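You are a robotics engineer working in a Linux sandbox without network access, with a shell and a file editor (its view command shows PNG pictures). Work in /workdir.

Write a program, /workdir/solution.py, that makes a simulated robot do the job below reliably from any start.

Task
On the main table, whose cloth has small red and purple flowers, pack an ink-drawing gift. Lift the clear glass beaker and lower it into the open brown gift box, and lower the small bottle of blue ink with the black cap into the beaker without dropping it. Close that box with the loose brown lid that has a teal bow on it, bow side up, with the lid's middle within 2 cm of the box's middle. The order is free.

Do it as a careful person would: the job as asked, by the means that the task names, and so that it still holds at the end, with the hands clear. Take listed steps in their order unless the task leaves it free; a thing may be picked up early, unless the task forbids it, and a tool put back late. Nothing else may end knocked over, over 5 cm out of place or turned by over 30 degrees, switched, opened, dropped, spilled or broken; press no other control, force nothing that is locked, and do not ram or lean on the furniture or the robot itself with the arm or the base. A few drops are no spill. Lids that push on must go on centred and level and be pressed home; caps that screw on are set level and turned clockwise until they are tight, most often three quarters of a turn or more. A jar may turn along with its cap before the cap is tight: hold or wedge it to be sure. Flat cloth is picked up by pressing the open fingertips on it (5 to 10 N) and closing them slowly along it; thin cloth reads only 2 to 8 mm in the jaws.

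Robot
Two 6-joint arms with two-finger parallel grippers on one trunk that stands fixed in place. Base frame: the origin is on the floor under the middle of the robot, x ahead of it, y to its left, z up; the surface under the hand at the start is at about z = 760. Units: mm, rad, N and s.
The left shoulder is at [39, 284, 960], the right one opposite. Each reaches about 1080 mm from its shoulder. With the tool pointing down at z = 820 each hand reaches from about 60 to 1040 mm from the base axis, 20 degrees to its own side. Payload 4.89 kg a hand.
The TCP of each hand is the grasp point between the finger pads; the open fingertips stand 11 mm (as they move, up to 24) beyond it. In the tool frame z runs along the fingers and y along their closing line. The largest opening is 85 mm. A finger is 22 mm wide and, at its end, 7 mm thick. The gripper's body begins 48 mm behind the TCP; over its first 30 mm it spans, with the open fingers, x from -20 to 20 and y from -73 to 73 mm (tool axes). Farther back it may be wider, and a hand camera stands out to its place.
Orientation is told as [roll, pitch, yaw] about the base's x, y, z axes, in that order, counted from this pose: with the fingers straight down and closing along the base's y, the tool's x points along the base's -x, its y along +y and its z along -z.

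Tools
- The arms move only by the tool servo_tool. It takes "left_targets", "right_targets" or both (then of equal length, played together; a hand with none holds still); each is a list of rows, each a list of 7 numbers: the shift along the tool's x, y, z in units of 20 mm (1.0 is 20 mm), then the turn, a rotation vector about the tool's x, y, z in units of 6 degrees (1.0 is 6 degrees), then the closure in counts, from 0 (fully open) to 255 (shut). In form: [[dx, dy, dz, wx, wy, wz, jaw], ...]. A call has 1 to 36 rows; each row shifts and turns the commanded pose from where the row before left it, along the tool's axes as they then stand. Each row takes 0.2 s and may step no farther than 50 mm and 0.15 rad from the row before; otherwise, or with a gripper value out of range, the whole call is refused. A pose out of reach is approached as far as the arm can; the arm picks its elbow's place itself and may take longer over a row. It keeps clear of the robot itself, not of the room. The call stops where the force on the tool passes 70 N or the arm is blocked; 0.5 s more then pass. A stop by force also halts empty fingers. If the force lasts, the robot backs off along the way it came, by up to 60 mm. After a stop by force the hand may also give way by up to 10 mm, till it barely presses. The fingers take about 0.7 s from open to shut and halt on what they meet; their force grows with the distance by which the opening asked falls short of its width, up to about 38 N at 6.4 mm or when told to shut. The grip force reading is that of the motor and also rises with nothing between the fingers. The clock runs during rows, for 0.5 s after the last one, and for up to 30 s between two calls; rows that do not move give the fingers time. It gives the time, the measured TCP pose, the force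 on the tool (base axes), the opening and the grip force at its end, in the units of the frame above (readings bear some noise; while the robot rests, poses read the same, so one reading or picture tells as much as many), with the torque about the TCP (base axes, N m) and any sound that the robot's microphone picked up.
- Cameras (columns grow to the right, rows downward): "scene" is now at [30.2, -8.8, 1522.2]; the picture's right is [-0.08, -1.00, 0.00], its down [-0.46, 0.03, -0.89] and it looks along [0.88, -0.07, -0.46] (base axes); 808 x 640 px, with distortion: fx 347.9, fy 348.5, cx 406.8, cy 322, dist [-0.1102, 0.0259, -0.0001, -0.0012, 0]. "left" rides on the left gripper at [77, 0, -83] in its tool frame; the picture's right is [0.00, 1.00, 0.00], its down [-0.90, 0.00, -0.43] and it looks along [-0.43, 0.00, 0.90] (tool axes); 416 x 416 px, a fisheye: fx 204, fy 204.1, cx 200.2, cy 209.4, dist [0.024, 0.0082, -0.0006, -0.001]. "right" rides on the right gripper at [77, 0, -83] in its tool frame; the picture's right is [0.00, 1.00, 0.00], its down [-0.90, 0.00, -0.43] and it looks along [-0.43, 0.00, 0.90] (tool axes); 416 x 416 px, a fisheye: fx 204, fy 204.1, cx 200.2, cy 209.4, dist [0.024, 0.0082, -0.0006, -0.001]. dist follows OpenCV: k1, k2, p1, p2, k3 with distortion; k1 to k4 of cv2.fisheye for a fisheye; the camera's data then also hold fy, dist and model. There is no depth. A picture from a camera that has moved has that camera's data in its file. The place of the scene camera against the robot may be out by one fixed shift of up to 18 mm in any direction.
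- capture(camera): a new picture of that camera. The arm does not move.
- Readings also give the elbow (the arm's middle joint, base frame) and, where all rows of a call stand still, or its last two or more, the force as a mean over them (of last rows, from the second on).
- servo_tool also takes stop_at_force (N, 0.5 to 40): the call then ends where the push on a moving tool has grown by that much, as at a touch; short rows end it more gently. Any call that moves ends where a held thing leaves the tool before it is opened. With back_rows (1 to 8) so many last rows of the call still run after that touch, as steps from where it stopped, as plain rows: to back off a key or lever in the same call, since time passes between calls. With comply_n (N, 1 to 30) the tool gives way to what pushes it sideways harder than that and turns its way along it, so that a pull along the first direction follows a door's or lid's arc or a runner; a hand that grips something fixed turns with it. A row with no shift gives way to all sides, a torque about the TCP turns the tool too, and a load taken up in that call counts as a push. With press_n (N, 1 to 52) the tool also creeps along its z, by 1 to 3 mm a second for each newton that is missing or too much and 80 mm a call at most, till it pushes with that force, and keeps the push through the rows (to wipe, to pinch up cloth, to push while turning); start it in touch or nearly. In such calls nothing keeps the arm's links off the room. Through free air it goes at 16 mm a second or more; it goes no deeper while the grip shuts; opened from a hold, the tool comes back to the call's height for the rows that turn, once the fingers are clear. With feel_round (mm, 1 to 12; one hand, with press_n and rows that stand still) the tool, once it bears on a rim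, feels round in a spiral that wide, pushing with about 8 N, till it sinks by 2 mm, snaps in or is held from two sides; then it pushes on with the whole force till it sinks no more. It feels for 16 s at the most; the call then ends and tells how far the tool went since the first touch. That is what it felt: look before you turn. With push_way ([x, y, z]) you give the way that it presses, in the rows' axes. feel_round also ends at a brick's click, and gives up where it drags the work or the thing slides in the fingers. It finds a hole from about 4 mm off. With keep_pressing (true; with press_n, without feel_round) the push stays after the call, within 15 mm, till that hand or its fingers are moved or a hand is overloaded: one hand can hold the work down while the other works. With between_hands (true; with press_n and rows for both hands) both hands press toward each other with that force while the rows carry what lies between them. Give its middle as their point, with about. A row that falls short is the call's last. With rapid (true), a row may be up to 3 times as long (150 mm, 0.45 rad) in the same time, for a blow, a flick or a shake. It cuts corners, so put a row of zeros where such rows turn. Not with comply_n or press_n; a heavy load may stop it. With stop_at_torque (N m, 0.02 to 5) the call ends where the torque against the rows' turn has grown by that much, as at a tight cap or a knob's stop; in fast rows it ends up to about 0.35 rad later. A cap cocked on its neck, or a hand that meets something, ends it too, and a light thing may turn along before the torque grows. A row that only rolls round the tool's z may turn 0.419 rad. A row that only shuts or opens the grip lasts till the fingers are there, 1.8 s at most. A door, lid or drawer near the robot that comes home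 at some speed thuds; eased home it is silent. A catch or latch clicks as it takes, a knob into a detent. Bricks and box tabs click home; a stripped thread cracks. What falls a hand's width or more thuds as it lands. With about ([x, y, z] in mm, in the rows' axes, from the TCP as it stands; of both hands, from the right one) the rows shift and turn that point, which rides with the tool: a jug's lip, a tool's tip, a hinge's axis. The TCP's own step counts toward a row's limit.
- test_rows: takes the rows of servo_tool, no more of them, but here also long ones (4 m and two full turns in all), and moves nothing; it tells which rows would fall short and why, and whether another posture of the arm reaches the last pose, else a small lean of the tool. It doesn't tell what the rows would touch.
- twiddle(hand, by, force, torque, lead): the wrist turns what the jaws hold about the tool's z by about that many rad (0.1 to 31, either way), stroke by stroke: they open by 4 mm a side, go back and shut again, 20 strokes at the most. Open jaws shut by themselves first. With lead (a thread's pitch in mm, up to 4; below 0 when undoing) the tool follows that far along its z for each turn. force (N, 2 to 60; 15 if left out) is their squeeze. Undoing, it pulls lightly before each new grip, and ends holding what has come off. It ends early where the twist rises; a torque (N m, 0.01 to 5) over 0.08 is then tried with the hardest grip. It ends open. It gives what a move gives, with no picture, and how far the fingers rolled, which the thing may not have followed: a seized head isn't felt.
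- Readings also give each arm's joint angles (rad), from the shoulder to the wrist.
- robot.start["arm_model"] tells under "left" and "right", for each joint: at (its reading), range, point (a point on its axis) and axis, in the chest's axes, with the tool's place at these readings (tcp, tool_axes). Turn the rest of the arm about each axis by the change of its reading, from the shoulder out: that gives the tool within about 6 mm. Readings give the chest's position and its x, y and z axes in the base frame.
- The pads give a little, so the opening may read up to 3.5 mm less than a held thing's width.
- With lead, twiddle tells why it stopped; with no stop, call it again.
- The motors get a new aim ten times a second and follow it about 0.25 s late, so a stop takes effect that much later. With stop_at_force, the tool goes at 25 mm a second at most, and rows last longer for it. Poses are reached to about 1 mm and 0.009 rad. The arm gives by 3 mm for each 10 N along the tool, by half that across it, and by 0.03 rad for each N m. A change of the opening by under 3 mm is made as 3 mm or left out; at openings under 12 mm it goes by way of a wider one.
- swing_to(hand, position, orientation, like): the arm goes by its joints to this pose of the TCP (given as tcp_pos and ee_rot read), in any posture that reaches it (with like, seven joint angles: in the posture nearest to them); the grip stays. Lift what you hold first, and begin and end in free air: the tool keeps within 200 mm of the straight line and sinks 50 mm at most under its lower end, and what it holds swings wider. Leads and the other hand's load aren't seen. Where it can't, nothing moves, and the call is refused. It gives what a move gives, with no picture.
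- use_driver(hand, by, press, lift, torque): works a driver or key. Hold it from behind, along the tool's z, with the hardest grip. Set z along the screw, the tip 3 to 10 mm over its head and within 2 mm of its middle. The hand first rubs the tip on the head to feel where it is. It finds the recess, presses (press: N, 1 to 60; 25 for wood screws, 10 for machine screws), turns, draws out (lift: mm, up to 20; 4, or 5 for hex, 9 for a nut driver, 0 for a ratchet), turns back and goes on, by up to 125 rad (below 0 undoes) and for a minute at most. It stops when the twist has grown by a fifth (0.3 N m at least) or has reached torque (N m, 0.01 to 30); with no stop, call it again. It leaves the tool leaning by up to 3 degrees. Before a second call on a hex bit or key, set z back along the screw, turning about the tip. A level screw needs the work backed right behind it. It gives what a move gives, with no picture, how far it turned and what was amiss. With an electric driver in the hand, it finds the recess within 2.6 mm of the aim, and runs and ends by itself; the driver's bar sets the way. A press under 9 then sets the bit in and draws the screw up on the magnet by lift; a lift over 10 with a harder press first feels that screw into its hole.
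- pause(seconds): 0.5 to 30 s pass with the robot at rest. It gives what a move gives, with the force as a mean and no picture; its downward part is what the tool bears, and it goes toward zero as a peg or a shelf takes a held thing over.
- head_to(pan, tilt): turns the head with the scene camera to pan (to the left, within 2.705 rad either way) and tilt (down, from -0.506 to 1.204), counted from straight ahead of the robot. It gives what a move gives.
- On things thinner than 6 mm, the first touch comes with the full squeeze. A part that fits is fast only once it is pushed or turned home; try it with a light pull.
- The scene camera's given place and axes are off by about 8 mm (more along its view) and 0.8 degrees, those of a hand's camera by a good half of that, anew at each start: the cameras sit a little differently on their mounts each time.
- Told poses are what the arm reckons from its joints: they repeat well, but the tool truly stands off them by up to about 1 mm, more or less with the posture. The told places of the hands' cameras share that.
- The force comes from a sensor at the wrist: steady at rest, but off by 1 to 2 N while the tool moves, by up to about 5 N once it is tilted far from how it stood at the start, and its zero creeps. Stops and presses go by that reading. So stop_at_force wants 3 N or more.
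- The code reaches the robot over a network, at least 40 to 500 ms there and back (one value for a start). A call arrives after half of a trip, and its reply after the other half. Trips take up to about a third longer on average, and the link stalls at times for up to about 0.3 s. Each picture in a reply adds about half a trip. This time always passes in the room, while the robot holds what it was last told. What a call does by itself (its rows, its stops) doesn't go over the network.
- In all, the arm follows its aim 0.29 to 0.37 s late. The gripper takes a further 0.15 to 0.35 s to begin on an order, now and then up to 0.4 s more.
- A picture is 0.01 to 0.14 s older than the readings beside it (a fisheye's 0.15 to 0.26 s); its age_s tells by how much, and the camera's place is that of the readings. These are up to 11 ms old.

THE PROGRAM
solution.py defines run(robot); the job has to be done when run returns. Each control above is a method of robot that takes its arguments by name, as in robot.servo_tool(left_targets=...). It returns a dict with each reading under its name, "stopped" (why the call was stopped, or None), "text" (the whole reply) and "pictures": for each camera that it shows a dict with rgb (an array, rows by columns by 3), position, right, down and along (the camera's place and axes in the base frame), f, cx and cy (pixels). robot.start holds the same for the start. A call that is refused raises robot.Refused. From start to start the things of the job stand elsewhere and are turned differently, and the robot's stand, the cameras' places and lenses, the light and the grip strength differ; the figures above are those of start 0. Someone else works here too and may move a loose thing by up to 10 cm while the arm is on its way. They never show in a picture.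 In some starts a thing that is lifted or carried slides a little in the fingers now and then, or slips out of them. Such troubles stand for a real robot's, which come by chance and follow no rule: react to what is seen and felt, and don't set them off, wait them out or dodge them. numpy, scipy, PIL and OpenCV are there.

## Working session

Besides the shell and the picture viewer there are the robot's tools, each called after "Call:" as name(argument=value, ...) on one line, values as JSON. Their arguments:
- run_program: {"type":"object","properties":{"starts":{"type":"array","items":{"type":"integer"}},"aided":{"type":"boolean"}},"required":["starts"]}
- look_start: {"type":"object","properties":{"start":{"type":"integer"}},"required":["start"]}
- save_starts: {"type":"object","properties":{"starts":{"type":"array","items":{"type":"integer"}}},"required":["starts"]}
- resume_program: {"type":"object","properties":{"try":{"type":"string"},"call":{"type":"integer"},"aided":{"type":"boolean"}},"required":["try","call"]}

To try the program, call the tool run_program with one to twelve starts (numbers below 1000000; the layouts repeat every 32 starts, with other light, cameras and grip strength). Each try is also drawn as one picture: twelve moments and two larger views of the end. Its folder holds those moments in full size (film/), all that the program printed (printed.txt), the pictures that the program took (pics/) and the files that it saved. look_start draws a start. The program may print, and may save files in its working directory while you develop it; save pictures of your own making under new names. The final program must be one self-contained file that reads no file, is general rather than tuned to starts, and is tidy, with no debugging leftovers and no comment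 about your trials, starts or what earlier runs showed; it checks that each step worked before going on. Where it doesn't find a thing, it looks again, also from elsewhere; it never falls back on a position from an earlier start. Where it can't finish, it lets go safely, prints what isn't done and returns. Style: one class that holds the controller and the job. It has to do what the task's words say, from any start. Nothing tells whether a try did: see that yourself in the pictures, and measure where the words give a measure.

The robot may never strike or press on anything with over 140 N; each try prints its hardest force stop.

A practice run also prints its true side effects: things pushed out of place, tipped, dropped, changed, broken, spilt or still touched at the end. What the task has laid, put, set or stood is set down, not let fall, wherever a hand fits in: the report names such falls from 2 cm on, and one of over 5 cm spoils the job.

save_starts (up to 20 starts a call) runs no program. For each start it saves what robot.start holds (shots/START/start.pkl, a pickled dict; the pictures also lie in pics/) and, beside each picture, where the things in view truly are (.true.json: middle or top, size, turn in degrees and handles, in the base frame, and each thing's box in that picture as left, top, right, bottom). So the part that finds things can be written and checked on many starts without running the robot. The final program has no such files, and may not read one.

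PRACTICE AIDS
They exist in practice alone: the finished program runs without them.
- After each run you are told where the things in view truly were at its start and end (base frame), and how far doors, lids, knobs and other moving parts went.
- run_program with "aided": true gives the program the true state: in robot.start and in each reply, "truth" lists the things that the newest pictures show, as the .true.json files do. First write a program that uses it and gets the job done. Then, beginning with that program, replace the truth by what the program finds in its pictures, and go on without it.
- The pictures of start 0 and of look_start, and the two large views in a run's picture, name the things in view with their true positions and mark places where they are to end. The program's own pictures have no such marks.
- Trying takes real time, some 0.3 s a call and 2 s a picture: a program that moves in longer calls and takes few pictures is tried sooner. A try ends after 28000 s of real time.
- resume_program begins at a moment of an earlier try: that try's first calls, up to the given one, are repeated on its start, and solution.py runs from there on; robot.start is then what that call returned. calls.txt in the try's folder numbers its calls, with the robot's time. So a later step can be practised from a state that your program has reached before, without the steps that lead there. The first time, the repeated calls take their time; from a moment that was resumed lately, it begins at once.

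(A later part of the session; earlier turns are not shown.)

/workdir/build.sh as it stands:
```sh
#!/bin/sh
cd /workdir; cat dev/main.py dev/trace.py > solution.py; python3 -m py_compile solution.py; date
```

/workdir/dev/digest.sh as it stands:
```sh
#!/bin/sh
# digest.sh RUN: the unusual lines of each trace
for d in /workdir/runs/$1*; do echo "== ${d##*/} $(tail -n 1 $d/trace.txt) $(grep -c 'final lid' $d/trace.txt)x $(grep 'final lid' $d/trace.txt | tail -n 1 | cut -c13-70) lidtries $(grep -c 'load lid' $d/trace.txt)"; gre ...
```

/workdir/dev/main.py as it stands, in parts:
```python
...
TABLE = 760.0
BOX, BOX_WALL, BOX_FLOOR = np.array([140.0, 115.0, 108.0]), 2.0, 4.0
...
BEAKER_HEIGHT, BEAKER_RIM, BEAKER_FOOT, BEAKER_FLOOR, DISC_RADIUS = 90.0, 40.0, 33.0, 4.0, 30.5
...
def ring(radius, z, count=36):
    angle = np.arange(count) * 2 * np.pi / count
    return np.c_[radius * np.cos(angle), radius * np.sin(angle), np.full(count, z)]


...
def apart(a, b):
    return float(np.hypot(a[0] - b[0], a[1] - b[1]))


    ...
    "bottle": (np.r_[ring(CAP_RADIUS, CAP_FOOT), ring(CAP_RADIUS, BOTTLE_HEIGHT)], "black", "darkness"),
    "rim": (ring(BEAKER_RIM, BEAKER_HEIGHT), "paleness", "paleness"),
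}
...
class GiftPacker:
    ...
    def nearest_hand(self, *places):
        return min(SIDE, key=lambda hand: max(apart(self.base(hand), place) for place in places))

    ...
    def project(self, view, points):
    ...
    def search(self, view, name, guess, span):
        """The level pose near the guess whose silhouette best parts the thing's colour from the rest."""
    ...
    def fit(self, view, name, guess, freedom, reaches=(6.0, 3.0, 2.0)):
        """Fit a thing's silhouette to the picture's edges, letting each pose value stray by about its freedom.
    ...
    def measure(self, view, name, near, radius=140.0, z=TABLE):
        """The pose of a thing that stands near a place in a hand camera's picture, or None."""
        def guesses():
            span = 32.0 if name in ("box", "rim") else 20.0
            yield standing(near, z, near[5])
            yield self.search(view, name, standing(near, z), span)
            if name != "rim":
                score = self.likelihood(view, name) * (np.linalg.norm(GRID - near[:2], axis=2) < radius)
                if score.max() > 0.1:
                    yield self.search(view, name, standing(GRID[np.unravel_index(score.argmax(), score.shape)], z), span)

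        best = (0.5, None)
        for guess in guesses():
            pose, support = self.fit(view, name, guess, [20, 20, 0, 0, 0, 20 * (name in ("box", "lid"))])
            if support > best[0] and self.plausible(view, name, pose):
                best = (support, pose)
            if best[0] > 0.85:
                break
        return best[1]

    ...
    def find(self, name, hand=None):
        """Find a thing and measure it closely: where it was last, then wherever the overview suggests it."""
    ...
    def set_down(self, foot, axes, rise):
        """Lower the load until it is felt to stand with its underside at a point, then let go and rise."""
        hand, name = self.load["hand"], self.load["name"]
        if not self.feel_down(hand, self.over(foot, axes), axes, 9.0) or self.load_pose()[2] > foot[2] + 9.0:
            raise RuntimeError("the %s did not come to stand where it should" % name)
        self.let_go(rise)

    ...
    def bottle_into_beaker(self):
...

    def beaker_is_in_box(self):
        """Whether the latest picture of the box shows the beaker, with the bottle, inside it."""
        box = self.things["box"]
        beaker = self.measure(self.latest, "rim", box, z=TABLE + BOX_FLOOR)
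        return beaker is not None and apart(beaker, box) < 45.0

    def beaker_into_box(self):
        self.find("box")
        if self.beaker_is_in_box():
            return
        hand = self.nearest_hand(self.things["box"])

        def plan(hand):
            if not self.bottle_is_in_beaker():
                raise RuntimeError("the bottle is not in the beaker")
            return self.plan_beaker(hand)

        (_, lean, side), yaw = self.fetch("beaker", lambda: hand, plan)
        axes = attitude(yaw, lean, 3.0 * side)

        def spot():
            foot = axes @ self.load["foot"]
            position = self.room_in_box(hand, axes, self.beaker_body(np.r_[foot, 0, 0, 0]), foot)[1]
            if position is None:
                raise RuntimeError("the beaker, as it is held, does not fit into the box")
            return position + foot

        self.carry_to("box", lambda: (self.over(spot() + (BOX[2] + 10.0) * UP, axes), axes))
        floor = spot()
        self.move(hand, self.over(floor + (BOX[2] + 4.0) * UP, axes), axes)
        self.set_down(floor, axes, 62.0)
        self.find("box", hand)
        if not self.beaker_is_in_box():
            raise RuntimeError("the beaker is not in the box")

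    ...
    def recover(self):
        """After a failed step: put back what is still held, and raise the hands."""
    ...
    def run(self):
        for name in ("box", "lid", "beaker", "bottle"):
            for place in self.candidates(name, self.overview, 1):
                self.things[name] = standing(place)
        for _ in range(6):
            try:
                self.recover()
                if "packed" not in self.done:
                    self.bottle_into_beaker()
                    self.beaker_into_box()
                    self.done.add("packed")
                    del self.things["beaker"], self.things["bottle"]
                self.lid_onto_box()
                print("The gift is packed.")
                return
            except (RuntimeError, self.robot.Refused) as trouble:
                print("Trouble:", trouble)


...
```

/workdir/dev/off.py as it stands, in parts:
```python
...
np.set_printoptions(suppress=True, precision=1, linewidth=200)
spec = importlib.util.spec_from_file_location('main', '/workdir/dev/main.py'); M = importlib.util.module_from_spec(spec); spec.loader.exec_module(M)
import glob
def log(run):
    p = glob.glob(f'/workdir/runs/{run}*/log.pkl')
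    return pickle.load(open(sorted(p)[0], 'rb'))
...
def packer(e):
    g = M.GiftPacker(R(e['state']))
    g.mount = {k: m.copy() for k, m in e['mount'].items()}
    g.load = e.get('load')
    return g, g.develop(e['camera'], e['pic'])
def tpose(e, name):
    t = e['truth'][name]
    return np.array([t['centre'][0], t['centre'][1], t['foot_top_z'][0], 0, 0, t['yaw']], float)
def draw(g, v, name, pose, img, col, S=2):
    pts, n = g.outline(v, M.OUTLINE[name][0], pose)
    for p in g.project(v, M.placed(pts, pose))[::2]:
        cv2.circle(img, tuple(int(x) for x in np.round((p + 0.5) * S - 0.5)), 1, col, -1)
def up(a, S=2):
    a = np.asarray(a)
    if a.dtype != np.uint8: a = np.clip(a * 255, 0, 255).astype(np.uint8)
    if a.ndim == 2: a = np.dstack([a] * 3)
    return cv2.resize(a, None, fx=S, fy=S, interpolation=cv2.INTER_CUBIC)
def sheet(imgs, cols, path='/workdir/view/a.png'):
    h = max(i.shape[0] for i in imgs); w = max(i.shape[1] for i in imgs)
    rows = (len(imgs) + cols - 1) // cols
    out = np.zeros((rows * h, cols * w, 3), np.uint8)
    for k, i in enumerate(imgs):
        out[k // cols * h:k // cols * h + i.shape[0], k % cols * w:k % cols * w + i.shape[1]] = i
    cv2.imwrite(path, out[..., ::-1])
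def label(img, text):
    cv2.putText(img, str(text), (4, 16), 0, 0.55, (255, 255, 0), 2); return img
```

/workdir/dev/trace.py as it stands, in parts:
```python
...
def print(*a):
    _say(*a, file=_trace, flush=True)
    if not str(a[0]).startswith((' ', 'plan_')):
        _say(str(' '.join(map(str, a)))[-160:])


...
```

Call:
run_program(starts=[1,4,5,6,7,8,15,28], aided=true)

```text
start 1: the program ran to its end; ended at 143 s after 73 calls; force stops 0; side effects: none; picture: runs/010_start1/film.png
truly, at the start (base frame, mm): glue size beaker middle [783.0, -211.0, 805.0], turned -84.0 degrees; open gift box top [811.0, 189.0, 762.0], turned 45.0 degrees; cobalt ink bottle middle [407.0, -206.0, 799.0], turned -92.0 degrees; size beaker top [783.0, -211.0, 764.0], turned -84.0 degrees; gift box lid middle [646.0, 23.0, 776.0], turned -135.0 degrees; open gift box middle [811.0, 189.0, 814.0], turned 45.0 degrees; block eraser middle [509.0, -269.0, 771.0], turned -65.0 degrees
truly, at the end (base frame, mm): gift box lid middle [810.0, 189.0, 868.0], turned -135.0 degrees; open gift box middle [811.0, 189.0, 814.0], turned 45.0 degrees; picture mug middle [1006.0, 300.0, 808.0], turned -105.0 degrees; sold stamp middle [898.0, -49.0, 796.0], turned -135.0 degrees; price card middle [1068.0, -21.0, 760.0], turned -135.0 degrees
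The gift is packed.

start 4: the program ran to its end; ended at 146 s after 72 calls; force stops 0; side effects: none; picture: runs/010_start4/film.png
truly, at the start (base frame, mm): glue size beaker middle [819.0, -163.0, 805.0], turned -46.0 degrees; cobalt ink bottle middle [642.0, -98.0, 799.0], turned 59.0 degrees; size beaker top [819.0, -163.0, 764.0], turned -46.0 degrees; gift box lid middle [781.0, 143.0, 776.0], turned -135.0 degrees; open gift box middle [976.0, 198.0, 814.0], turned -135.0 degrees; block eraser middle [544.0, -233.0, 771.0], turned -65.0 degrees
truly, at the end (base frame, mm): gift box lid middle [976.0, 199.0, 868.0], turned -135.0 degrees; open gift box middle [976.0, 198.0, 814.0], turned -135.0 degrees; picture mug middle [1042.0, 336.0, 808.0], turned -105.0 degrees; sold stamp middle [933.0, -14.0, 796.0], turned -135.0 degrees; price card middle [1103.0, 14.0, 760.0], turned -135.0 degrees; red ink pad middle [1018.0, -127.0, 767.0], turned -135.0 degrees; price card middle [1174.0, -57.0, 760.0], turned -135.0 degrees; picture coaster middle [1329.0, 297.0, 770.0], turned -127.0 degrees; picture coaster middle [1329.0, 297.0, 766.0], turned -131.0 degrees; picture coaster middle [1329.0, 297.0, 762.0], turned -135.0 degrees
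The gift is packed.

start 5: the program ran to its end; ended at 168 s after 74 calls; force stops 0; side effects: none; picture: runs/010_start5/film.png
truly, at the start (base frame, mm): glue size beaker middle [692.0, -258.0, 805.0], turned -48.0 degrees; cobalt ink bottle middle [506.0, -177.0, 799.0], turned 14.0 degrees; size beaker top [692.0, -258.0, 764.0], turned -48.0 degrees; gift box lid middle [827.0, 30.0, 776.0], turned -135.0 degrees; open gift box middle [1044.0, 80.0, 814.0], turned -130.0 degrees; block eraser middle [580.0, -269.0, 771.0], turned -65.0 degrees
truly, at the end (base frame, mm): open gift box top [1044.0, 80.0, 762.0], turned -130.0 degrees; gift box lid middle [1044.0, 80.0, 868.0], turned -130.0 degrees; open gift box middle [1044.0, 80.0, 814.0], turned -130.0 degrees; sold stamp middle [969.0, -49.0, 796.0], turned -135.0 degrees; picture mug middle [1077.0, 300.0, 808.0], turned -105.0 degrees; price card middle [1138.0, -21.0, 760.0], turned -135.0 degrees; red ink pad middle [1054.0, -162.0, 767.0], turned -135.0 degrees; price card middle [1209.0, -92.0, 760.0], turned -135.0 degrees
The gift is packed.

start 6: the program ran to its end; ended at 333 s after 152 calls; force stops 0; side effects: none; picture: runs/010_start6/film.png
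truly, at the start (base frame, mm): glue size beaker middle [673.0, -141.0, 805.0], turned 111.0 degrees; cobalt ink bottle middle [598.0, -283.0, 799.0], turned 59.0 degrees; size beaker top [673.0, -141.0, 764.0], turned 111.0 degrees; gift box lid middle [658.0, 49.0, 776.0], turned -135.0 degrees; open gift box middle [940.0, 163.0, 814.0], turned -135.0 degrees; block eraser middle [509.0, -269.0, 771.0], turned -65.0 degrees
truly, at the end (base frame, mm): glue size beaker middle [955.0, 174.0, 809.0], turned 114.0 degrees; cobalt ink bottle middle [958.0, 174.0, 807.0], turned 52.0 degrees; gift box lid middle [658.0, 49.0, 776.0], turned -135.0 degrees; open gift box middle [940.0, 163.0, 814.0], turned -135.0 degrees; brown paper parcel middle [728.0, 857.0, 825.0], turned -163.0 degrees; pack of cards middle [1039.0, 798.0, 850.0], turned -140.0 degrees; pack of cards middle [1040.0, 800.0, 830.0], turned -139.0 degrees; pack of cards middle [1037.0, 796.0, 810.0], turned -140.0 degrees; pack of cards middle [1041.0, 801.0, 790.0], turned -139.0 degrees; pack of cards middle [1042.0, 801.0, 770.0], turned -139.0 degrees
Trouble: the beaker is not in the box
Trouble: the beaker was not found
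Trouble: the beaker was not found

start 7: the program ran to its end; ended at 141 s after 73 calls; force stops 0; side effects: none; picture: runs/010_start7/film.png
truly, at the start (base frame, mm): glue size beaker middle [774.0, 6.0, 805.0], turned -16.0 degrees; cobalt ink bottle middle [700.0, -188.0, 799.0], turned -156.0 degrees; size beaker top [774.0, 6.0, 764.0], turned -16.0 degrees; gift box lid middle [643.0, 127.0, 776.0], turned -135.0 degrees; open gift box middle [835.0, 230.0, 814.0], turned -164.0 degrees; block eraser middle [509.0, -198.0, 771.0], turned -65.0 degrees
truly, at the end (base frame, mm): gift box lid middle [834.0, 228.0, 868.0], turned -164.0 degrees; open gift box middle [835.0, 230.0, 814.0], turned -164.0 degrees; picture mug middle [1006.0, 371.0, 808.0], turned -105.0 degrees; sold stamp middle [898.0, 21.0, 796.0], turned -135.0 degrees; price card middle [1068.0, 49.0, 760.0], turned -135.0 degrees
The gift is packed.

start 8: the program ran to its end; ended at 142 s after 76 calls; force stops 0; side effects: none; picture: runs/010_start8/film.png
truly, at the start (base frame, mm): glue size beaker middle [613.0, -148.0, 805.0], turned 119.0 degrees; cobalt ink bottle middle [433.0, -175.0, 799.0], turned -81.0 degrees; size beaker top [613.0, -148.0, 764.0], turned 119.0 degrees; gift box lid middle [832.0, 36.0, 776.0], turned -135.0 degrees; open gift box middle [902.0, 226.0, 814.0], turned 172.0 degrees; block eraser middle [544.0, -233.0, 771.0], turned -65.0 degrees
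truly, at the end (base frame, mm): gift box lid middle [902.0, 227.0, 868.0], turned 171.0 degrees; open gift box middle [902.0, 226.0, 814.0], turned 172.0 degrees; picture mug middle [1042.0, 336.0, 808.0], turned -105.0 degrees; sold stamp middle [933.0, -14.0, 796.0], turned -135.0 degrees; price card middle [1103.0, 14.0, 760.0], turned -135.0 degrees
The gift is packed.

start 15: the program ran to its end; ended at 128 s after 65 calls; force stops 0; side effects: none; picture: runs/010_start15/film.png
truly, at the start (base frame, mm): glue size beaker middle [631.0, 303.0, 805.0], turned 51.0 degrees; open gift box top [500.0, 780.0, 762.0], turned -90.0 degrees; cobalt ink bottle middle [580.0, 146.0, 799.0], turned 74.0 degrees; size beaker top [631.0, 303.0, 764.0], turned 51.0 degrees; gift box lid middle [419.0, 610.0, 776.0], turned -90.0 degrees; open gift box middle [500.0, 780.0, 814.0], turned -90.0 degrees; sold stamp middle [620.0, 600.0, 796.0], turned -90.0 degrees; block eraser middle [500.0, 170.0, 771.0], turned -20.0 degrees
truly, at the end (base frame, mm): gift box lid middle [499.0, 781.0, 868.0], turned -90.0 degrees; open gift box middle [500.0, 780.0, 814.0], turned -90.0 degrees; price card middle [720.0, 740.0, 760.0], turned -90.0 degrees; picture mug middle [449.0, 924.0, 808.0], turned -60.0 degrees; sold stamp middle [620.0, 600.0, 796.0], turned -90.0 degrees; price card middle [820.0, 740.0, 760.0], turned -90.0 degrees; red ink pad middle [760.0, 580.0, 767.0], turned -90.0 degrees; picture coaster middle [680.0, 1100.0, 770.0], turned -82.0 degrees; picture coaster middle [680.0, 1100.0, 766.0], turned -86.0 degrees; picture coaster middle [680.0, 1100.0, 762.0], turned -90.0 degrees
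The gift is packed.

start 28: the program ran to its end; ended at 140 s after 65 calls; force stops 0; side effects: none; picture: runs/010_start28/film.png
truly, at the start (base frame, mm): glue size beaker middle [589.0, 411.0, 805.0], turned 8.0 degrees; open gift box top [620.0, 915.0, 762.0], turned 83.0 degrees; cobalt ink bottle middle [576.0, 76.0, 799.0], turned -106.0 degrees; size beaker top [589.0, 411.0, 764.0], turned 8.0 degrees; gift box lid middle [530.0, 584.0, 776.0], turned -90.0 degrees; open gift box middle [620.0, 915.0, 814.0], turned 83.0 degrees; sold stamp middle [620.0, 600.0, 796.0], turned -90.0 degrees; block eraser middle [500.0, 170.0, 771.0], turned -20.0 degrees
truly, at the end (base frame, mm): gift box lid middle [619.0, 915.0, 868.0], turned -97.0 degrees; price card middle [720.0, 740.0, 760.0], turned -90.0 degrees; picture coaster middle [680.0, 1100.0, 770.0], turned -82.0 degrees; picture coaster middle [680.0, 1100.0, 766.0], turned -86.0 degrees; picture coaster middle [680.0, 1100.0, 762.0], turned -90.0 degrees; price card middle [820.0, 740.0, 760.0], turned -90.0 degrees; picture mug middle [449.0, 924.0, 808.0], turned -60.0 degrees; paper sign middle [960.0, 940.0, 760.0], its own corners [[842.0, 801.0, 760.0], [1052.0, 783.0, 760.0], [1078.0, 1079.0, 760.0], [868.0, 1097.0, 760.0]], 100% lying open; sold stamp middle [620.0, 600.0, 796.0], turned -90.0 degrees; red ink pad middle [760.0, 580.0, 767.0], turned -90.0 degrees
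The gift is packed.
```

```bash
cd /workdir; dev/digest.sh 010; cd dev; python3 replay.py 010; grep -v "^    t=" ../runs/010_start6/trace.txt | cut -c1-200 | grep -B4 -m1 Trouble; grep -h "plan_" ../runs/010*/trace.txt | sed 's/np.float64//g; s/array//' | paste - - - | cut -c1-220
```

```text
== 010_start1   END t=142.4 1x [808.5 189.  851.7  -0.1   0.2  44.3] sup 1.00 true [810.0 lidtries 4
== 010_start15   END t=127.4 1x [500.1 781.  851.5   0.   -0.2  89.5] sup 1.00 true [499.0 lidtries 4
== 010_start28   END t=139.7 1x [619.4 914.8 851.7  -0.2  -0.1  82.9] sup 1.00 true [619.0 lidtries 4
== 010_start4   END t=145.3 1x [974.2 198.8 851.6   0.3  -0.3  45.1] sup 1.00 true [976.0 lidtries 4
== 010_start5   END t=166.9 1x [1043.6   78.8  851.2   -0.2    0.1   50.1] sup 1.00 true  lidtries 4
== 010_start6   END t=333.1 0x  lidtries 0
76:Trouble: the beaker is not in the box
130:Trouble: the beaker was not found
182:Trouble: the beaker was not found
209:    raise TimeoutError('dev limit')
210:TimeoutError: dev limit
214:    raise TimeoutError('dev limit')
215:TimeoutError: dev limit
== 010_start7   END t=140.3 1x [833.  228.7 849.2  -0.    0.3  16.1] sup 1.00 true [834.0 lidtries 4
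== 010_start8   END t=142.3 1x [901.5 228.3 851.   -0.5   0.  171. ] sup 0.99 true [902.0 lidtries 4
010_start6 17 rim err None [0.11, 0.49] load None tilt 0
010_start6 18 beaker err None [0.0, 0.0, 0.12] load None tilt 0
010_start8 19 lid err 23.2 [0.0, 0.19, 1.0] load None tilt 0
beaker 40 err mean/max 1.3 2.6 support min/10%/median 0.63 0.77 1.00
bottle 32 err mean/max 1.0 2.3 support min/10%/median 0.95 1.00 1.00
box 32 err mean/max 1.5 2.9 support min/10%/median 0.72 0.90 0.97
rim 7 err mean/max 1.3 2.1 support min/10%/median 0.60 0.65 0.94
lid 22 err mean/max 1.4 2.5 support min/10%/median 0.85 0.99 1.00
  measure box [940.8 162.3  45. ] sup [0.91] true [940.0, 163.0, 814.0] yaw -135.0 tilt 0 z [760.0, 868.0]
  pic 17
  measure box [940.8 162.2  45. ] sup [0.98] true [940.0, 163.0, 814.0] yaw -135.0 tilt 0 z [760.0, 868.0]
  measure rim None sup [0.11, 0.49] true [955.0, 174.0, 809.0] yaw 114.0 tilt 0 z [764.0, 854.0]
Trouble: the beaker is not in the box
plan_bottle ('right',) [(0.4), ([142.6,   0. ,   0. ]), (147.0)] 0.1s	plan_beaker ('left',) [(16.3), ([97.9, 12. , -1. ]), (111.9)] 1.4s	plan_lid ('left',) [(0.0), ([86.9,  0. ,  0. ]), (86.9)] 0.1s
plan_bottle ('left',) [(0.1), ([101.2,   0. ,   0. ]), (97.4)] 0.1s	plan_beaker ('left',) [(10.8), ([37.4,  0. , -1. ]), (28.2)] 1.1s	plan_lid ('left',) [(0.0), ([8.2, 0. , 0. ]), (8.2)] 0.1s
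plan_bottle ('left',) [(0.2), ([95.3,  0. ,  0. ]), (88.0)] 0.1s	plan_beaker ('left',) [(9.4), ([28.,  0., -1.]), (20.6)] 0.9s	plan_lid ('left',) [(0.1), ([-2.8,  0. ,  0. ]), (-9.5)] 0.1s
plan_bottle ('right',) [(0.3), ([160.,   0.,   0.]), (149.8)] 0.1s	plan_beaker ('left',) [(18.5), ([111.4,  20. ,  -1. ]), (115.4)] 1.1s	plan_lid ('left',) [(8.0), ([125.4,  20. ,   0. ]), (125.3)] 0.0s
plan_bottle ('right',) [(0.3), ([159.6,   0. ,   0. ]), (145.4)] 0.1s	plan_beaker ('left',) [(49.9), ([101.9,  40. ,  -1. ]), (129.9)] 0.8s	plan_lid ('left',) [(18.6), ([130.1,  46. ,   0. ]), (134.9)] 0.0s
plan_bottle ('right',) [(0.3), ([145.3,   0. ,   0. ]), (135.5)] 0.1s	plan_beaker ('left',) [(16.3), ([106.5,  12. ,  -1. ]), (112.7)] 1.1s	plan_bottle ('right',) [(0.3), ([150.9,   0. ,   0. ]), (141.7)] 0.1s
plan_beaker ('left',) [(10.5), ([108.9,   0. ,  -1. ]), (135.3)] 1.2s	plan_lid ('left',) [(0.6), ([119.,   0.,   0.]), (90.2)] 0.1s	plan_bottle ('right',) [(0.1), ([164.3,   0. ,   0. ]), (157.1)] 0.1s
plan_beaker ('left',) [(8.8), ([103.3,   0. ,  -1. ]), (106.1)] 0.9s	plan_lid ('left',) [(1.1), ([89.4,  0. ,  0. ]), (36.1)] 0.1s	plan_lid ('left',) [(1.0), ([86.5,  0. ,  0. ]), (36.1)] 0.1s
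```

```bash
cd /workdir; grep -A14 -m1 "measure lid" runs/010_start8/trace.txt | cut -c1-150; grep "measure beaker" runs/010_start1/trace.txt | cut -c1-120; cd dev; python3 - <<'EOF'
from off import *
ims=[]
for run in sorted(glob.glob('/workdir/runs/010*')):
    run=run.split('/')[-1]
    for i,e in enumerate(log(run+'/../'+run)):
        for name,near,a,k,old in e['calls']:
            if name=='rim' and 'beaker' in e['truth'] and M.apart(tpose(e,'beaker'),near)<45 and i<19:
                g,v=packer(e); p=tpose(e,'beaker'); c=g.project(v,p[None,:3]+[0,0,70])[0].astype(int); S=2; h=55
                sl=(slice((c[1]-h)*S,(c[1]+h)*S),slice((c[0]-h)*S,(c[0]+h)*S))
                b=up(v['paleness'],S); draw(g,v,'rim',p,b,(0,255,0),S)
                ims.append(np.vstack([label(up(v['rgb'],S)[sl].copy(),run[4:]),b[sl],up(v['ink'],S)[sl]]))
sheet(ims,8)
EOF
```

```text
  measure lid [832.   37.4  45. ] sup [0.0, 1.0] true [832.0, 36.0, 776.0] yaw -135.0 tilt 0 z [760.0, 793.0]
plan_lid ('left',) [np.float64(1.1), array([89.4,  0. ,  0. ]), np.float64(36.1)] 0.1s
    t=111.0 l n=9 [831.6, 37.6, 834.9] gap 66.0 F [0.0, 0.2, -0.4] 
  pic 19
  measure lid [774.9  50.   42.8] sup [0.0, 0.19, 1.0] true [752.0, 54.0, 776.0] yaw -138.0 tilt 0 z [760.0, 793.0]
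    t=114.2 l n=11 [777.8, 127.2, 932.3] gap 85.2 F [0.3, 0.5, -0.6] 
  pic 20
  measure lid [751.3  55.2  42.1] sup [0.0, 1.0] true [752.0, 54.0, 776.0] yaw -138.0 tilt 0 z [760.0, 793.0]
plan_lid ('left',) [np.float64(1.0), array([86.5,  0. ,  0. ]), np.float64(36.1)] 0.1s
    t=116.8 l n=8 [751.3, 55.1, 835.9] gap 66.0 F [0.3, -0.5, 0.9] 
  pic 21
  measure lid [751.   55.2  42.1] sup [1.0] true [752.0, 54.0, 776.0] yaw -138.0 tilt 0 z [760.0, 793.0]
    t=118.1 l n=2 [751.2, 54.9, 825.0] gap 66.0 F [0.4, -0.4, -0.3] 
    t=119.8 l n=5 [751.1, 54.8, 803.6] gap 66.0 F [0.0, -0.2, 0.5] 
    t=121.9 l n=1 [751.2, 55.2, 803.8] gap 34.7 F [0.5, -0.3, 0.5] 
  measure beaker [ 783.7 -212.     0. ] sup [1.0] true [783.0, -211.0, 805.0] yaw -84.0 tilt 0 z [760.0, 850.0]
  measure beaker [ 783.6 -212.7    0. ] sup [0.98] true [783.0, -211.0, 805.0] yaw -84.0 tilt 0 z [760.0, 850.0]
  measure beaker [ 783.8 -212.6    0. ] sup [1.0] true [783.0, -211.0, 805.0] yaw -84.0 tilt 0 z [760.0, 850.0]
  measure beaker [ 781.5 -210.7    0. ] sup [1.0] true [783.0, -211.0, 805.0] yaw -84.0 tilt 0 z [760.0, 850.0]
  measure beaker [ 781.6 -210.7    0. ] sup [0.82, 0.82, 0.46] true [783.0, -211.0, 805.0] yaw -84.0 tilt 0 z [760.0, 85
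```

View /workdir/view/a.png

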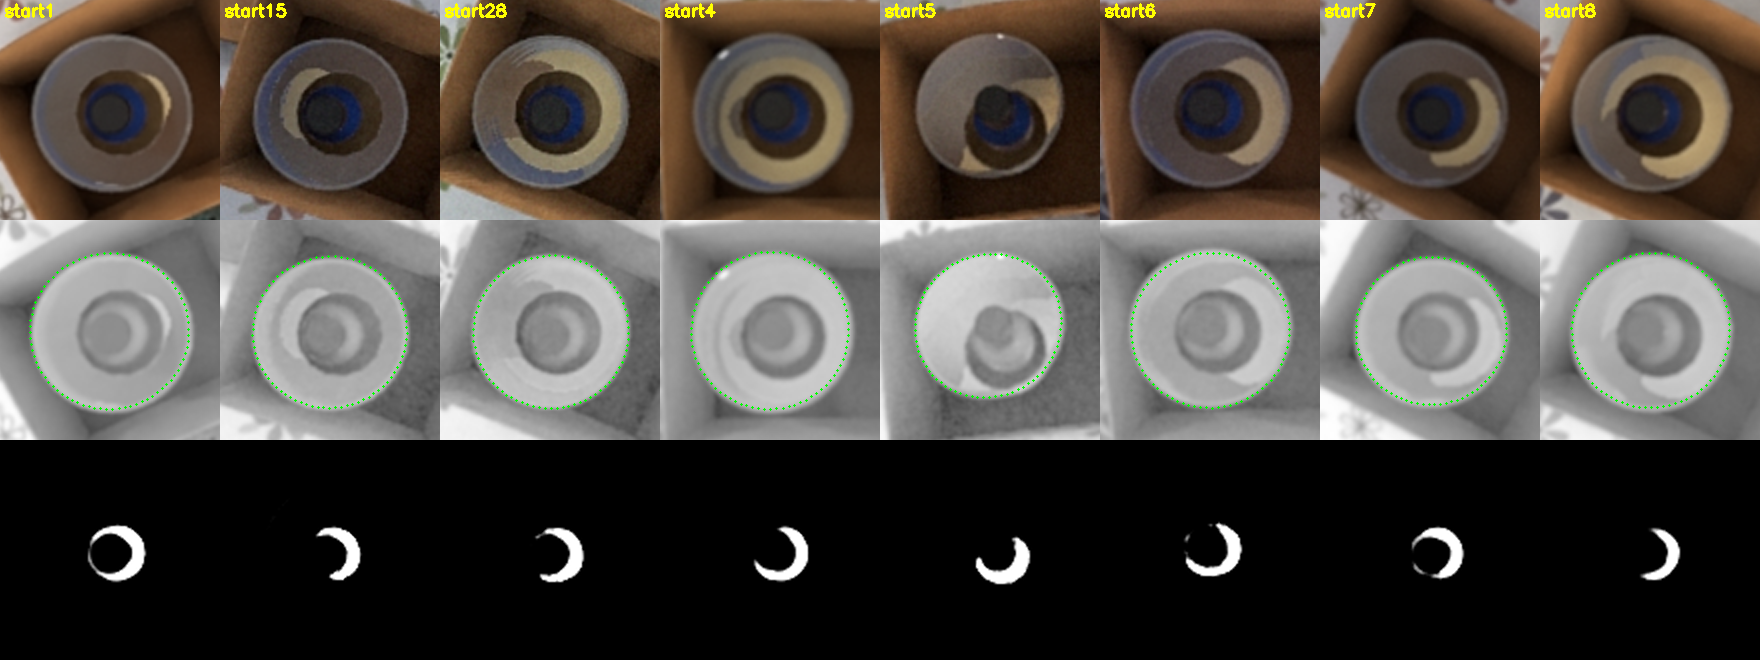

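```bash
cd /workdir && python3 - <<'EOF'
s=open('dev/main.py').read()
s=s.replace('''"rim": (ring(BEAKER_RIM, BEAKER_HEIGHT), "paleness", "paleness"),''','''"rim": (ring(BEAKER_RIM + 0.7, BEAKER_HEIGHT), "paleness", "paleness"),''')
s=s.replace('''            pose, support = self.fit(view, name, guess, [20, 20, 0, 0, 0, 20 * (name in ("box", "lid"))])
''','''            pose, support = self.fit(view, name, guess, [20, 20, name == "rim", 0, 0, 20 * (name in ("box", "lid"))])
''')
open('dev/main.py','w').write(s)
EOF
cat > dev/loads.py <<'EOF'
import sys,re,glob,numpy as np
for pat in sys.argv[1:]:
  for p in sorted(glob.glob(f'/workdir/runs/{pat}*/trace.txt')):
    out=[]
    for l in open(p):
        m=re.match(r'  load (\w+) \[(.*?)\] -> \[(.*?)\] support (\S+)(.*)',l)
        if m:
            a,b=[np.array(x.split(),float) for x in (m[2],m[3])]; d=b-a
            t=re.search(r'tilt (\d+)',m[5])
            out.append(f"{m[1][:2]} {np.linalg.norm(d[:3]):.1f}/{np.linalg.norm((d[3:]+90)%180-90):.1f} s{float(m[4])*10:.0f}"+(f" t{t[1]}" if t else ''))
    print(p.split('/')[-2][4:],' | '.join(out))
EOF
cd dev; python3 replay.py 009_start0 009_start11 009_start2 010 | grep rim; python3 loads.py 009 010
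```

```text
rim 11 err mean/max 1.3 1.9 support min/10%/median 0.99 1.00 1.00
start0 bo 2.7/1.3 s9 t1 | bo 0.8/0.6 s7 t0 | be 2.0/0.0 s7 t1 | be 1.0/0.0 s6 t1
start11 bo 2.2/1.2 s9 t1 | bo 0.5/0.5 s10 t0 | be 2.2/0.0 s6 t1 | be 0.4/0.0 s5 t1 | li 1.8/1.0 s10 t1 | li 1.1/2.3 s9 t1 | li 0.8/1.0 s9 t1 | li 0.4/0.3 s10 t0
start2 bo 1.2/0.2 s10 t1 | bo 0.4/0.1 s9 t1 | be 3.0/0.0 s8 t0 | be 0.8/0.0 s7 t0 | li 1.3/0.2 s10 t0 | li 0.8/1.3 s8 t0 | li 0.5/1.4 s10 t1 | li 0.3/0.4 s10 t0
start3 bo 0.5/1.0 s10 t1 | bo 0.5/0.4 s10 t1
start1 bo 2.5/1.4 s8 t0 | bo 0.6/0.4 s11 t0 | be 3.5/0.0 s10 t1 | be 1.0/0.0 s8 t1 | li 1.1/0.2 s10 t1 | li 0.2/0.2 s10 t0 | li 0.1/0.1 s10 t0 | li 1.0/0.7 s10 t0
start15 bo 1.6/0.8 s9 t1 | bo 0.3/0.3 s9 t1 | be 2.0/0.0 s9 t2 | be 1.0/0.0 s9 t2 | li 0.4/0.4 s10 t1 | li 0.4/1.0 s10 t0 | li 0.3/0.4 s8 t1 | li 0.4/0.5 s7 t0
start28 bo 1.0/0.6 s9 t1 | bo 1.0/1.0 s9 t0 | be 1.8/0.0 s10 t2 | be 1.3/0.0 s10 t2 | li 0.7/0.2 s10 t0 | li 0.2/0.3 s10 t0 | li 0.4/0.1 s7 t0 | li 0.5/0.2 s7 t0
start4 bo 2.1/0.9 s10 t1 | bo 1.5/0.6 s9 t1 | be 2.8/0.0 s6 t1 | be 2.7/0.0 s9 t0 | li 1.6/0.2 s10 t1 | li 0.9/1.2 s10 t0 | li 0.4/0.9 s10 t1 | li 0.5/0.3 s10 t0
start5 bo 4.9/2.3 s6 t1 | bo 3.2/0.9 s10 t1 | be 4.4/0.0 s4 t0 | be 0.3/0.0 s3 t0 | li 1.7/0.1 s10 t1 | li 0.2/0.2 s10 t0 | li 0.8/0.3 s10 t0 | li 0.4/0.2 s9 t0
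start6 bo 2.4/0.8 s10 t1 | bo 1.1/0.9 s9 t1 | be 2.7/0.0 s9 t0 | be 1.3/0.0 s9 t0
start7 bo 0.6/0.5 s10 t0 | bo 0.6/0.1 s7 t0 | be 2.0/0.0 s8 t2 | be 2.2/0.0 s7 t2 | li 1.7/0.7 s10 t0 | li 0.6/0.9 s10 t1 | li 0.6/0.9 s7 t1 | li 0.5/1.0 s8 t0
start8 bo 3.6/1.2 s6 t0 | bo 0.1/0.7 s9 t0 | be 2.3/0.0 s8 t2 | be 1.1/0.0 s5 t2 | li 0.7/0.2 s10 t0 | li 1.1/0.3 s10 t1 | li 0.1/0.2 s10 t0 | li 0.1/0.5 s10 t0
```

```bash
cd /workdir && python3 - <<'EOF'
s=open('dev/main.py').read()
old=s[s.index("    def beaker_is_in_box(self):"):s.index("        def plan(hand):")]
new='''    def beaker_is_in_box(self):
        """Whether a look into the box shows the beaker upright in it, with the bottle."""
        box = self.find("box")
        beaker = self.measure(self.latest, "rim", box, z=TABLE + BOX_FLOOR)
        return beaker is not None and apart(beaker, box) < 45.0

    def beaker_into_box(self):
        hand = self.nearest_hand(self.find("box"))

'''
s=s.replace(old,new)
s=s.replace('''        self.set_down(floor, axes, 62.0)
        self.find("box", hand)
''','''        self.set_down(floor, axes, 62.0)
''')
s=s.replace('''        for _ in range(6):
            try:
                self.recover()
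                if "packed" not in self.done:
                    self.bottle_into_beaker()
                    self.beaker_into_box()
                    self.done.add("packed")
                    del self.things["beaker"], self.things["bottle"]
''','''        for attempt in range(6):
            try:
                self.recover()
                if "packed" not in self.done:
                    if not (attempt and self.beaker_is_in_box()):
                        self.bottle_into_beaker()
                        self.beaker_into_box()
                    self.done.add("packed")
                    self.things.pop("beaker", None), self.things.pop("bottle", None)
''')
open('dev/main.py','w').write(s)
EOF
./build.sh
```

```text
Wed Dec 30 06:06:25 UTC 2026
```

Call:
run_program(starts=[41,42,44,45,46,48,49,50,51,52,53,54], aided=true)

```text
start 41: the program ran to its end; ended at 138 s after 72 calls; force stops 0; side effects: none; picture: runs/011_start41/film.png
truly, at the start (base frame, mm): glue size beaker middle [642.0, -307.0, 805.0], turned 151.0 degrees; cobalt ink bottle middle [453.0, -344.0, 799.0], turned -155.0 degrees; size beaker top [642.0, -307.0, 764.0], turned 151.0 degrees; gift box lid middle [679.0, -18.0, 776.0], turned -135.0 degrees; open gift box middle [985.0, 63.0, 814.0], turned -140.0 degrees; block eraser middle [509.0, -269.0, 771.0], turned -65.0 degrees
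truly, at the end (base frame, mm): gift box lid middle [984.0, 64.0, 868.0], turned -140.0 degrees; open gift box middle [985.0, 63.0, 814.0], turned -140.0 degrees; sold stamp middle [898.0, -49.0, 796.0], turned -135.0 degrees; picture mug middle [1006.0, 300.0, 808.0], turned -105.0 degrees; price card middle [1068.0, -21.0, 760.0], turned -135.0 degrees; red ink pad middle [983.0, -162.0, 767.0], turned -135.0 degrees; price card middle [1138.0, -92.0, 760.0], turned -135.0 degrees
The gift is packed.

start 42: the program ran to its end; ended at 192 s after 77 calls; force stops 0; side effects: none; picture: runs/011_start42/film.png
truly, at the start (base frame, mm): glue size beaker middle [792.0, 30.0, 805.0], turned -58.0 degrees; cobalt ink bottle middle [779.0, -120.0, 799.0], turned -48.0 degrees; size beaker top [792.0, 30.0, 764.0], turned -58.0 degrees; gift box lid middle [810.0, 236.0, 776.0], turned -135.0 degrees; open gift box middle [944.0, 111.0, 814.0], turned 94.0 degrees; block eraser middle [509.0, -269.0, 771.0], turned -65.0 degrees
truly, at the end (base frame, mm): gift box lid middle [944.0, 110.0, 868.0], turned -87.0 degrees; open gift box middle [944.0, 111.0, 814.0], turned 94.0 degrees; sold stamp middle [898.0, -49.0, 796.0], turned -135.0 degrees; price card middle [1068.0, -21.0, 760.0], turned -135.0 degrees; picture mug middle [1006.0, 300.0, 808.0], turned -105.0 degrees; red ink pad middle [983.0, -163.0, 767.0], turned -135.0 degrees; price card middle [1138.0, -92.0, 760.0], turned -135.0 degrees
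The gift is packed.

start 44: the program ran to its end; ended at 146 s after 72 calls; force stops 0; side effects: none; picture: runs/011_start44/film.png
truly, at the start (base frame, mm): glue size beaker middle [751.0, -71.0, 805.0], turned -49.0 degrees; cobalt ink bottle middle [734.0, -191.0, 799.0], turned 48.0 degrees; size beaker top [751.0, -71.0, 764.0], turned -49.0 degrees; gift box lid middle [875.0, 71.0, 776.0], turned -135.0 degrees; open gift box middle [908.0, 317.0, 814.0], turned 42.0 degrees; block eraser middle [580.0, -198.0, 771.0], turned -65.0 degrees
truly, at the end (base frame, mm): gift box lid middle [908.0, 316.0, 868.0], turned -138.0 degrees; open gift box middle [908.0, 317.0, 814.0], turned 42.0 degrees; picture mug middle [1077.0, 371.0, 808.0], turned -105.0 degrees; sold stamp middle [969.0, 21.0, 796.0], turned -135.0 degrees
The gift is packed.

start 45: the program ran to its end; ended at 143 s after 72 calls; force stops 0; side effects: none; picture: runs/011_start45/film.png
truly, at the start (base frame, mm): glue size beaker middle [727.0, -75.0, 805.0], turned 170.0 degrees; cobalt ink bottle middle [740.0, -380.0, 799.0], turned 36.0 degrees; size beaker top [727.0, -75.0, 764.0], turned 170.0 degrees; gift box lid middle [817.0, 79.0, 776.0], turned -135.0 degrees; open gift box middle [1011.0, 163.0, 814.0], turned -135.0 degrees; block eraser middle [580.0, -269.0, 771.0], turned -65.0 degrees; silk flower sprig middle [905.0, -339.0, 780.0], turned -125.0 degrees
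truly, at the end (base frame, mm): gift box lid middle [1013.0, 162.0, 868.0], turned -135.0 degrees; open gift box middle [1011.0, 163.0, 814.0], turned -135.0 degrees; picture mug middle [1077.0, 300.0, 808.0], turned -105.0 degrees; sold stamp middle [969.0, -49.0, 796.0], turned -135.0 degrees; price card middle [1138.0, -21.0, 760.0], turned -135.0 degrees; red ink pad middle [1054.0, -162.0, 767.0], turned -135.0 degrees
The gift is packed.

start 46: the program ran to its end; ended at 144 s after 72 calls; force stops 0; side effects: none; picture: runs/011_start46/film.png
truly, at the start (base frame, mm): glue size beaker middle [636.0, -228.0, 805.0], turned 171.0 degrees; cobalt ink bottle middle [651.0, -108.0, 799.0], turned -155.0 degrees; size beaker top [636.0, -228.0, 764.0], turned 171.0 degrees; gift box lid middle [653.0, 90.0, 776.0], turned -135.0 degrees; open gift box middle [823.0, 223.0, 814.0], turned 110.0 degrees; block eraser middle [509.0, -198.0, 771.0], turned -65.0 degrees
truly, at the end (base frame, mm): gift box lid middle [823.0, 222.0, 868.0], turned -70.0 degrees; open gift box middle [823.0, 223.0, 814.0], turned 110.0 degrees; picture mug middle [1006.0, 371.0, 808.0], turned -105.0 degrees; sold stamp middle [898.0, 21.0, 796.0], turned -135.0 degrees; price card middle [1068.0, 49.0, 760.0], turned -135.0 degrees
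The gift is packed.

start 48: the program ran to its end; ended at 174 s after 73 calls; force stops 0; side effects: none; picture: runs/011_start48/film.png
truly, at the start (base frame, mm): glue size beaker middle [750.0, -266.0, 805.0], turned 43.0 degrees; cobalt ink bottle middle [772.0, -146.0, 799.0], turned 53.0 degrees; size beaker top [750.0, -266.0, 764.0], turned 43.0 degrees; gift box lid middle [706.0, 92.0, 776.0], turned -135.0 degrees; open gift box middle [850.0, 201.0, 814.0], turned -88.0 degrees; block eraser middle [580.0, -198.0, 771.0], turned -65.0 degrees
truly, at the end (base frame, mm): gift box lid middle [850.0, 200.0, 868.0], turned -88.0 degrees; open gift box middle [850.0, 201.0, 814.0], turned -88.0 degrees; sold stamp middle [969.0, 21.0, 796.0], turned -135.0 degrees; red ink pad middle [1054.0, -92.0, 767.0], turned -135.0 degrees; price card middle [1138.0, 49.0, 760.0], turned -135.0 degrees; picture mug middle [1077.0, 371.0, 808.0], turned -105.0 degrees
The gift is packed.

start 49: the program ran to its end; ended at 170 s after 77 calls; force stops 0; side effects: none; picture: runs/011_start49/film.png
truly, at the start (base frame, mm): glue size beaker middle [552.0, -104.0, 805.0], turned -77.0 degrees; cobalt ink bottle middle [528.0, -335.0, 799.0], turned -77.0 degrees; size beaker top [552.0, -104.0, 764.0], turned -77.0 degrees; gift box lid middle [699.0, 40.0, 776.0], turned -135.0 degrees; open gift box middle [871.0, -1.0, 814.0], turned -43.0 degrees; block eraser middle [580.0, -269.0, 771.0], turned -65.0 degrees
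truly, at the end (base frame, mm): glue size beaker middle [887.0, -9.0, 809.0], turned -69.0 degrees; open gift box top [871.0, -1.0, 762.0], turned -43.0 degrees; cobalt ink bottle middle [889.0, -9.0, 807.0], turned -64.0 degrees; size beaker top [887.0, -9.0, 768.0], turned -69.0 degrees; gift box lid middle [871.0, -2.0, 868.0], turned -43.0 degrees; open gift box middle [871.0, -1.0, 814.0], turned -43.0 degrees; sold stamp middle [969.0, -49.0, 796.0], turned -135.0 degrees; red ink pad middle [1054.0, -163.0, 767.0], turned -135.0 degrees; silk flower sprig middle [905.0, -339.0, 780.0], turned -125.0 degrees; price card middle [1138.0, -21.0, 760.0], turned -135.0 degrees; block eraser middle [580.0, -269.0, 771.0], turned -65.0 degrees; price card middle [1209.0, -92.0, 760.0], turned -135.0 degrees
The gift is packed.

start 50: the program ran to its end; ended at 159 s after 74 calls; force stops 0; side effects: none; picture: runs/011_start50/film.png
truly, at the start (base frame, mm): glue size beaker middle [831.0, -75.0, 805.0], turned -78.0 degrees; cobalt ink bottle middle [716.0, -18.0, 799.0], turned -149.0 degrees; size beaker top [831.0, -75.0, 764.0], turned -78.0 degrees; gift box lid middle [791.0, 65.0, 776.0], turned -135.0 degrees; open gift box middle [999.0, 185.0, 814.0], turned 165.0 degrees; block eraser middle [580.0, -198.0, 771.0], turned -65.0 degrees; silk flower sprig middle [905.0, -269.0, 780.0], turned -125.0 degrees; paint tray middle [856.0, -516.0, 772.0], turned -135.0 degrees
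truly, at the end (base frame, mm): gift box lid middle [999.0, 185.0, 868.0], turned 165.0 degrees; open gift box middle [999.0, 185.0, 814.0], turned 165.0 degrees; sold stamp middle [969.0, 21.0, 796.0], turned -135.0 degrees; picture mug middle [1077.0, 371.0, 808.0], turned -105.0 degrees; price card middle [1138.0, 50.0, 760.0], turned -135.0 degrees; red ink pad middle [1054.0, -92.0, 767.0], turned -135.0 degrees; price card middle [1209.0, -21.0, 760.0], turned -135.0 degrees
The gift is packed.

start 51: the program ran to its end; ended at 151 s after 74 calls; force stops 0; side effects: none; picture: runs/011_start51/film.png
truly, at the start (base frame, mm): glue size beaker middle [617.0, -72.0, 805.0], turned -34.0 degrees; cobalt ink bottle middle [818.0, -226.0, 799.0], turned 9.0 degrees; size beaker top [617.0, -72.0, 764.0], turned -34.0 degrees; gift box lid middle [801.0, 127.0, 776.0], turned -135.0 degrees; open gift box middle [1021.0, 81.0, 814.0], turned 102.0 degrees; block eraser middle [580.0, -269.0, 771.0], turned -65.0 degrees
truly, at the end (base frame, mm): gift box lid middle [1021.0, 80.0, 868.0], turned -78.0 degrees; open gift box middle [1021.0, 81.0, 814.0], turned 102.0 degrees; sold stamp middle [969.0, -49.0, 796.0], turned -135.0 degrees; picture mug middle [1077.0, 300.0, 808.0], turned -105.0 degrees; price card middle [1138.0, -21.0, 760.0], turned -135.0 degrees; red ink pad middle [1054.0, -163.0, 767.0], turned -135.0 degrees; price card middle [1209.0, -92.0, 760.0], turned -135.0 degrees
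The gift is packed.

start 52: the program ran to its end; ended at 142 s after 72 calls; force stops 0; side effects: none; picture: runs/011_start52/film.png
truly, at the start (base frame, mm): glue size beaker middle [692.0, -35.0, 805.0], turned 41.0 degrees; cobalt ink bottle middle [573.0, 64.0, 799.0], turned -73.0 degrees; size beaker top [692.0, -35.0, 764.0], turned 41.0 degrees; gift box lid middle [729.0, 172.0, 776.0], turned -135.0 degrees; open gift box middle [824.0, 323.0, 814.0], turned -137.0 degrees; block eraser middle [509.0, -198.0, 771.0], turned -65.0 degrees
truly, at the end (base frame, mm): gift box lid middle [824.0, 323.0, 868.0], turned -138.0 degrees; open gift box middle [824.0, 323.0, 814.0], turned -137.0 degrees; picture mug middle [1006.0, 371.0, 808.0], turned -105.0 degrees; sold stamp middle [898.0, 21.0, 796.0], turned -135.0 degrees
The gift is packed.

start 53: the program ran to its end; ended at 149 s after 73 calls; force stops 0; side effects: none; picture: runs/011_start53/film.png
truly, at the start (base frame, mm): glue size beaker middle [569.0, -134.0, 805.0], turned 69.0 degrees; cobalt ink bottle middle [466.0, -211.0, 799.0], turned 162.0 degrees; size beaker top [569.0, -134.0, 764.0], turned 69.0 degrees; gift box lid middle [673.0, 52.0, 776.0], turned -135.0 degrees; open gift box middle [896.0, 115.0, 814.0], turned -55.0 degrees; block eraser middle [509.0, -269.0, 771.0], turned -65.0 degrees; silk flower sprig middle [834.0, -339.0, 780.0], turned -125.0 degrees
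truly, at the end (base frame, mm): gift box lid middle [897.0, 117.0, 868.0], turned -55.0 degrees; open gift box middle [896.0, 115.0, 814.0], turned -55.0 degrees; sold stamp middle [898.0, -49.0, 796.0], turned -135.0 degrees; picture mug middle [1006.0, 300.0, 808.0], turned -105.0 degrees; price card middle [1068.0, -21.0, 760.0], turned -135.0 degrees; red ink pad middle [983.0, -162.0, 767.0], turned -135.0 degrees; price card middle [1138.0, -92.0, 760.0], turned -135.0 degrees
The gift is packed.

start 54: the program ran to its end; ended at 153 s after 74 calls; force stops 0; side effects: none; picture: runs/011_start54/film.png
truly, at the start (base frame, mm): glue size beaker middle [815.0, 7.0, 805.0], turned 116.0 degrees; cobalt ink bottle middle [791.0, -187.0, 799.0], turned 136.0 degrees; size beaker top [815.0, 7.0, 764.0], turned 116.0 degrees; gift box lid middle [600.0, 10.0, 776.0], turned -135.0 degrees; open gift box middle [813.0, 242.0, 814.0], turned -131.0 degrees; block eraser middle [509.0, -269.0, 771.0], turned -65.0 degrees
truly, at the end (base frame, mm): gift box lid middle [812.0, 242.0, 868.0], turned -131.0 degrees; open gift box middle [813.0, 242.0, 814.0], turned -131.0 degrees; picture mug middle [1006.0, 300.0, 808.0], turned -105.0 degrees; sold stamp middle [898.0, -49.0, 796.0], turned -135.0 degrees
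The gift is packed.
```

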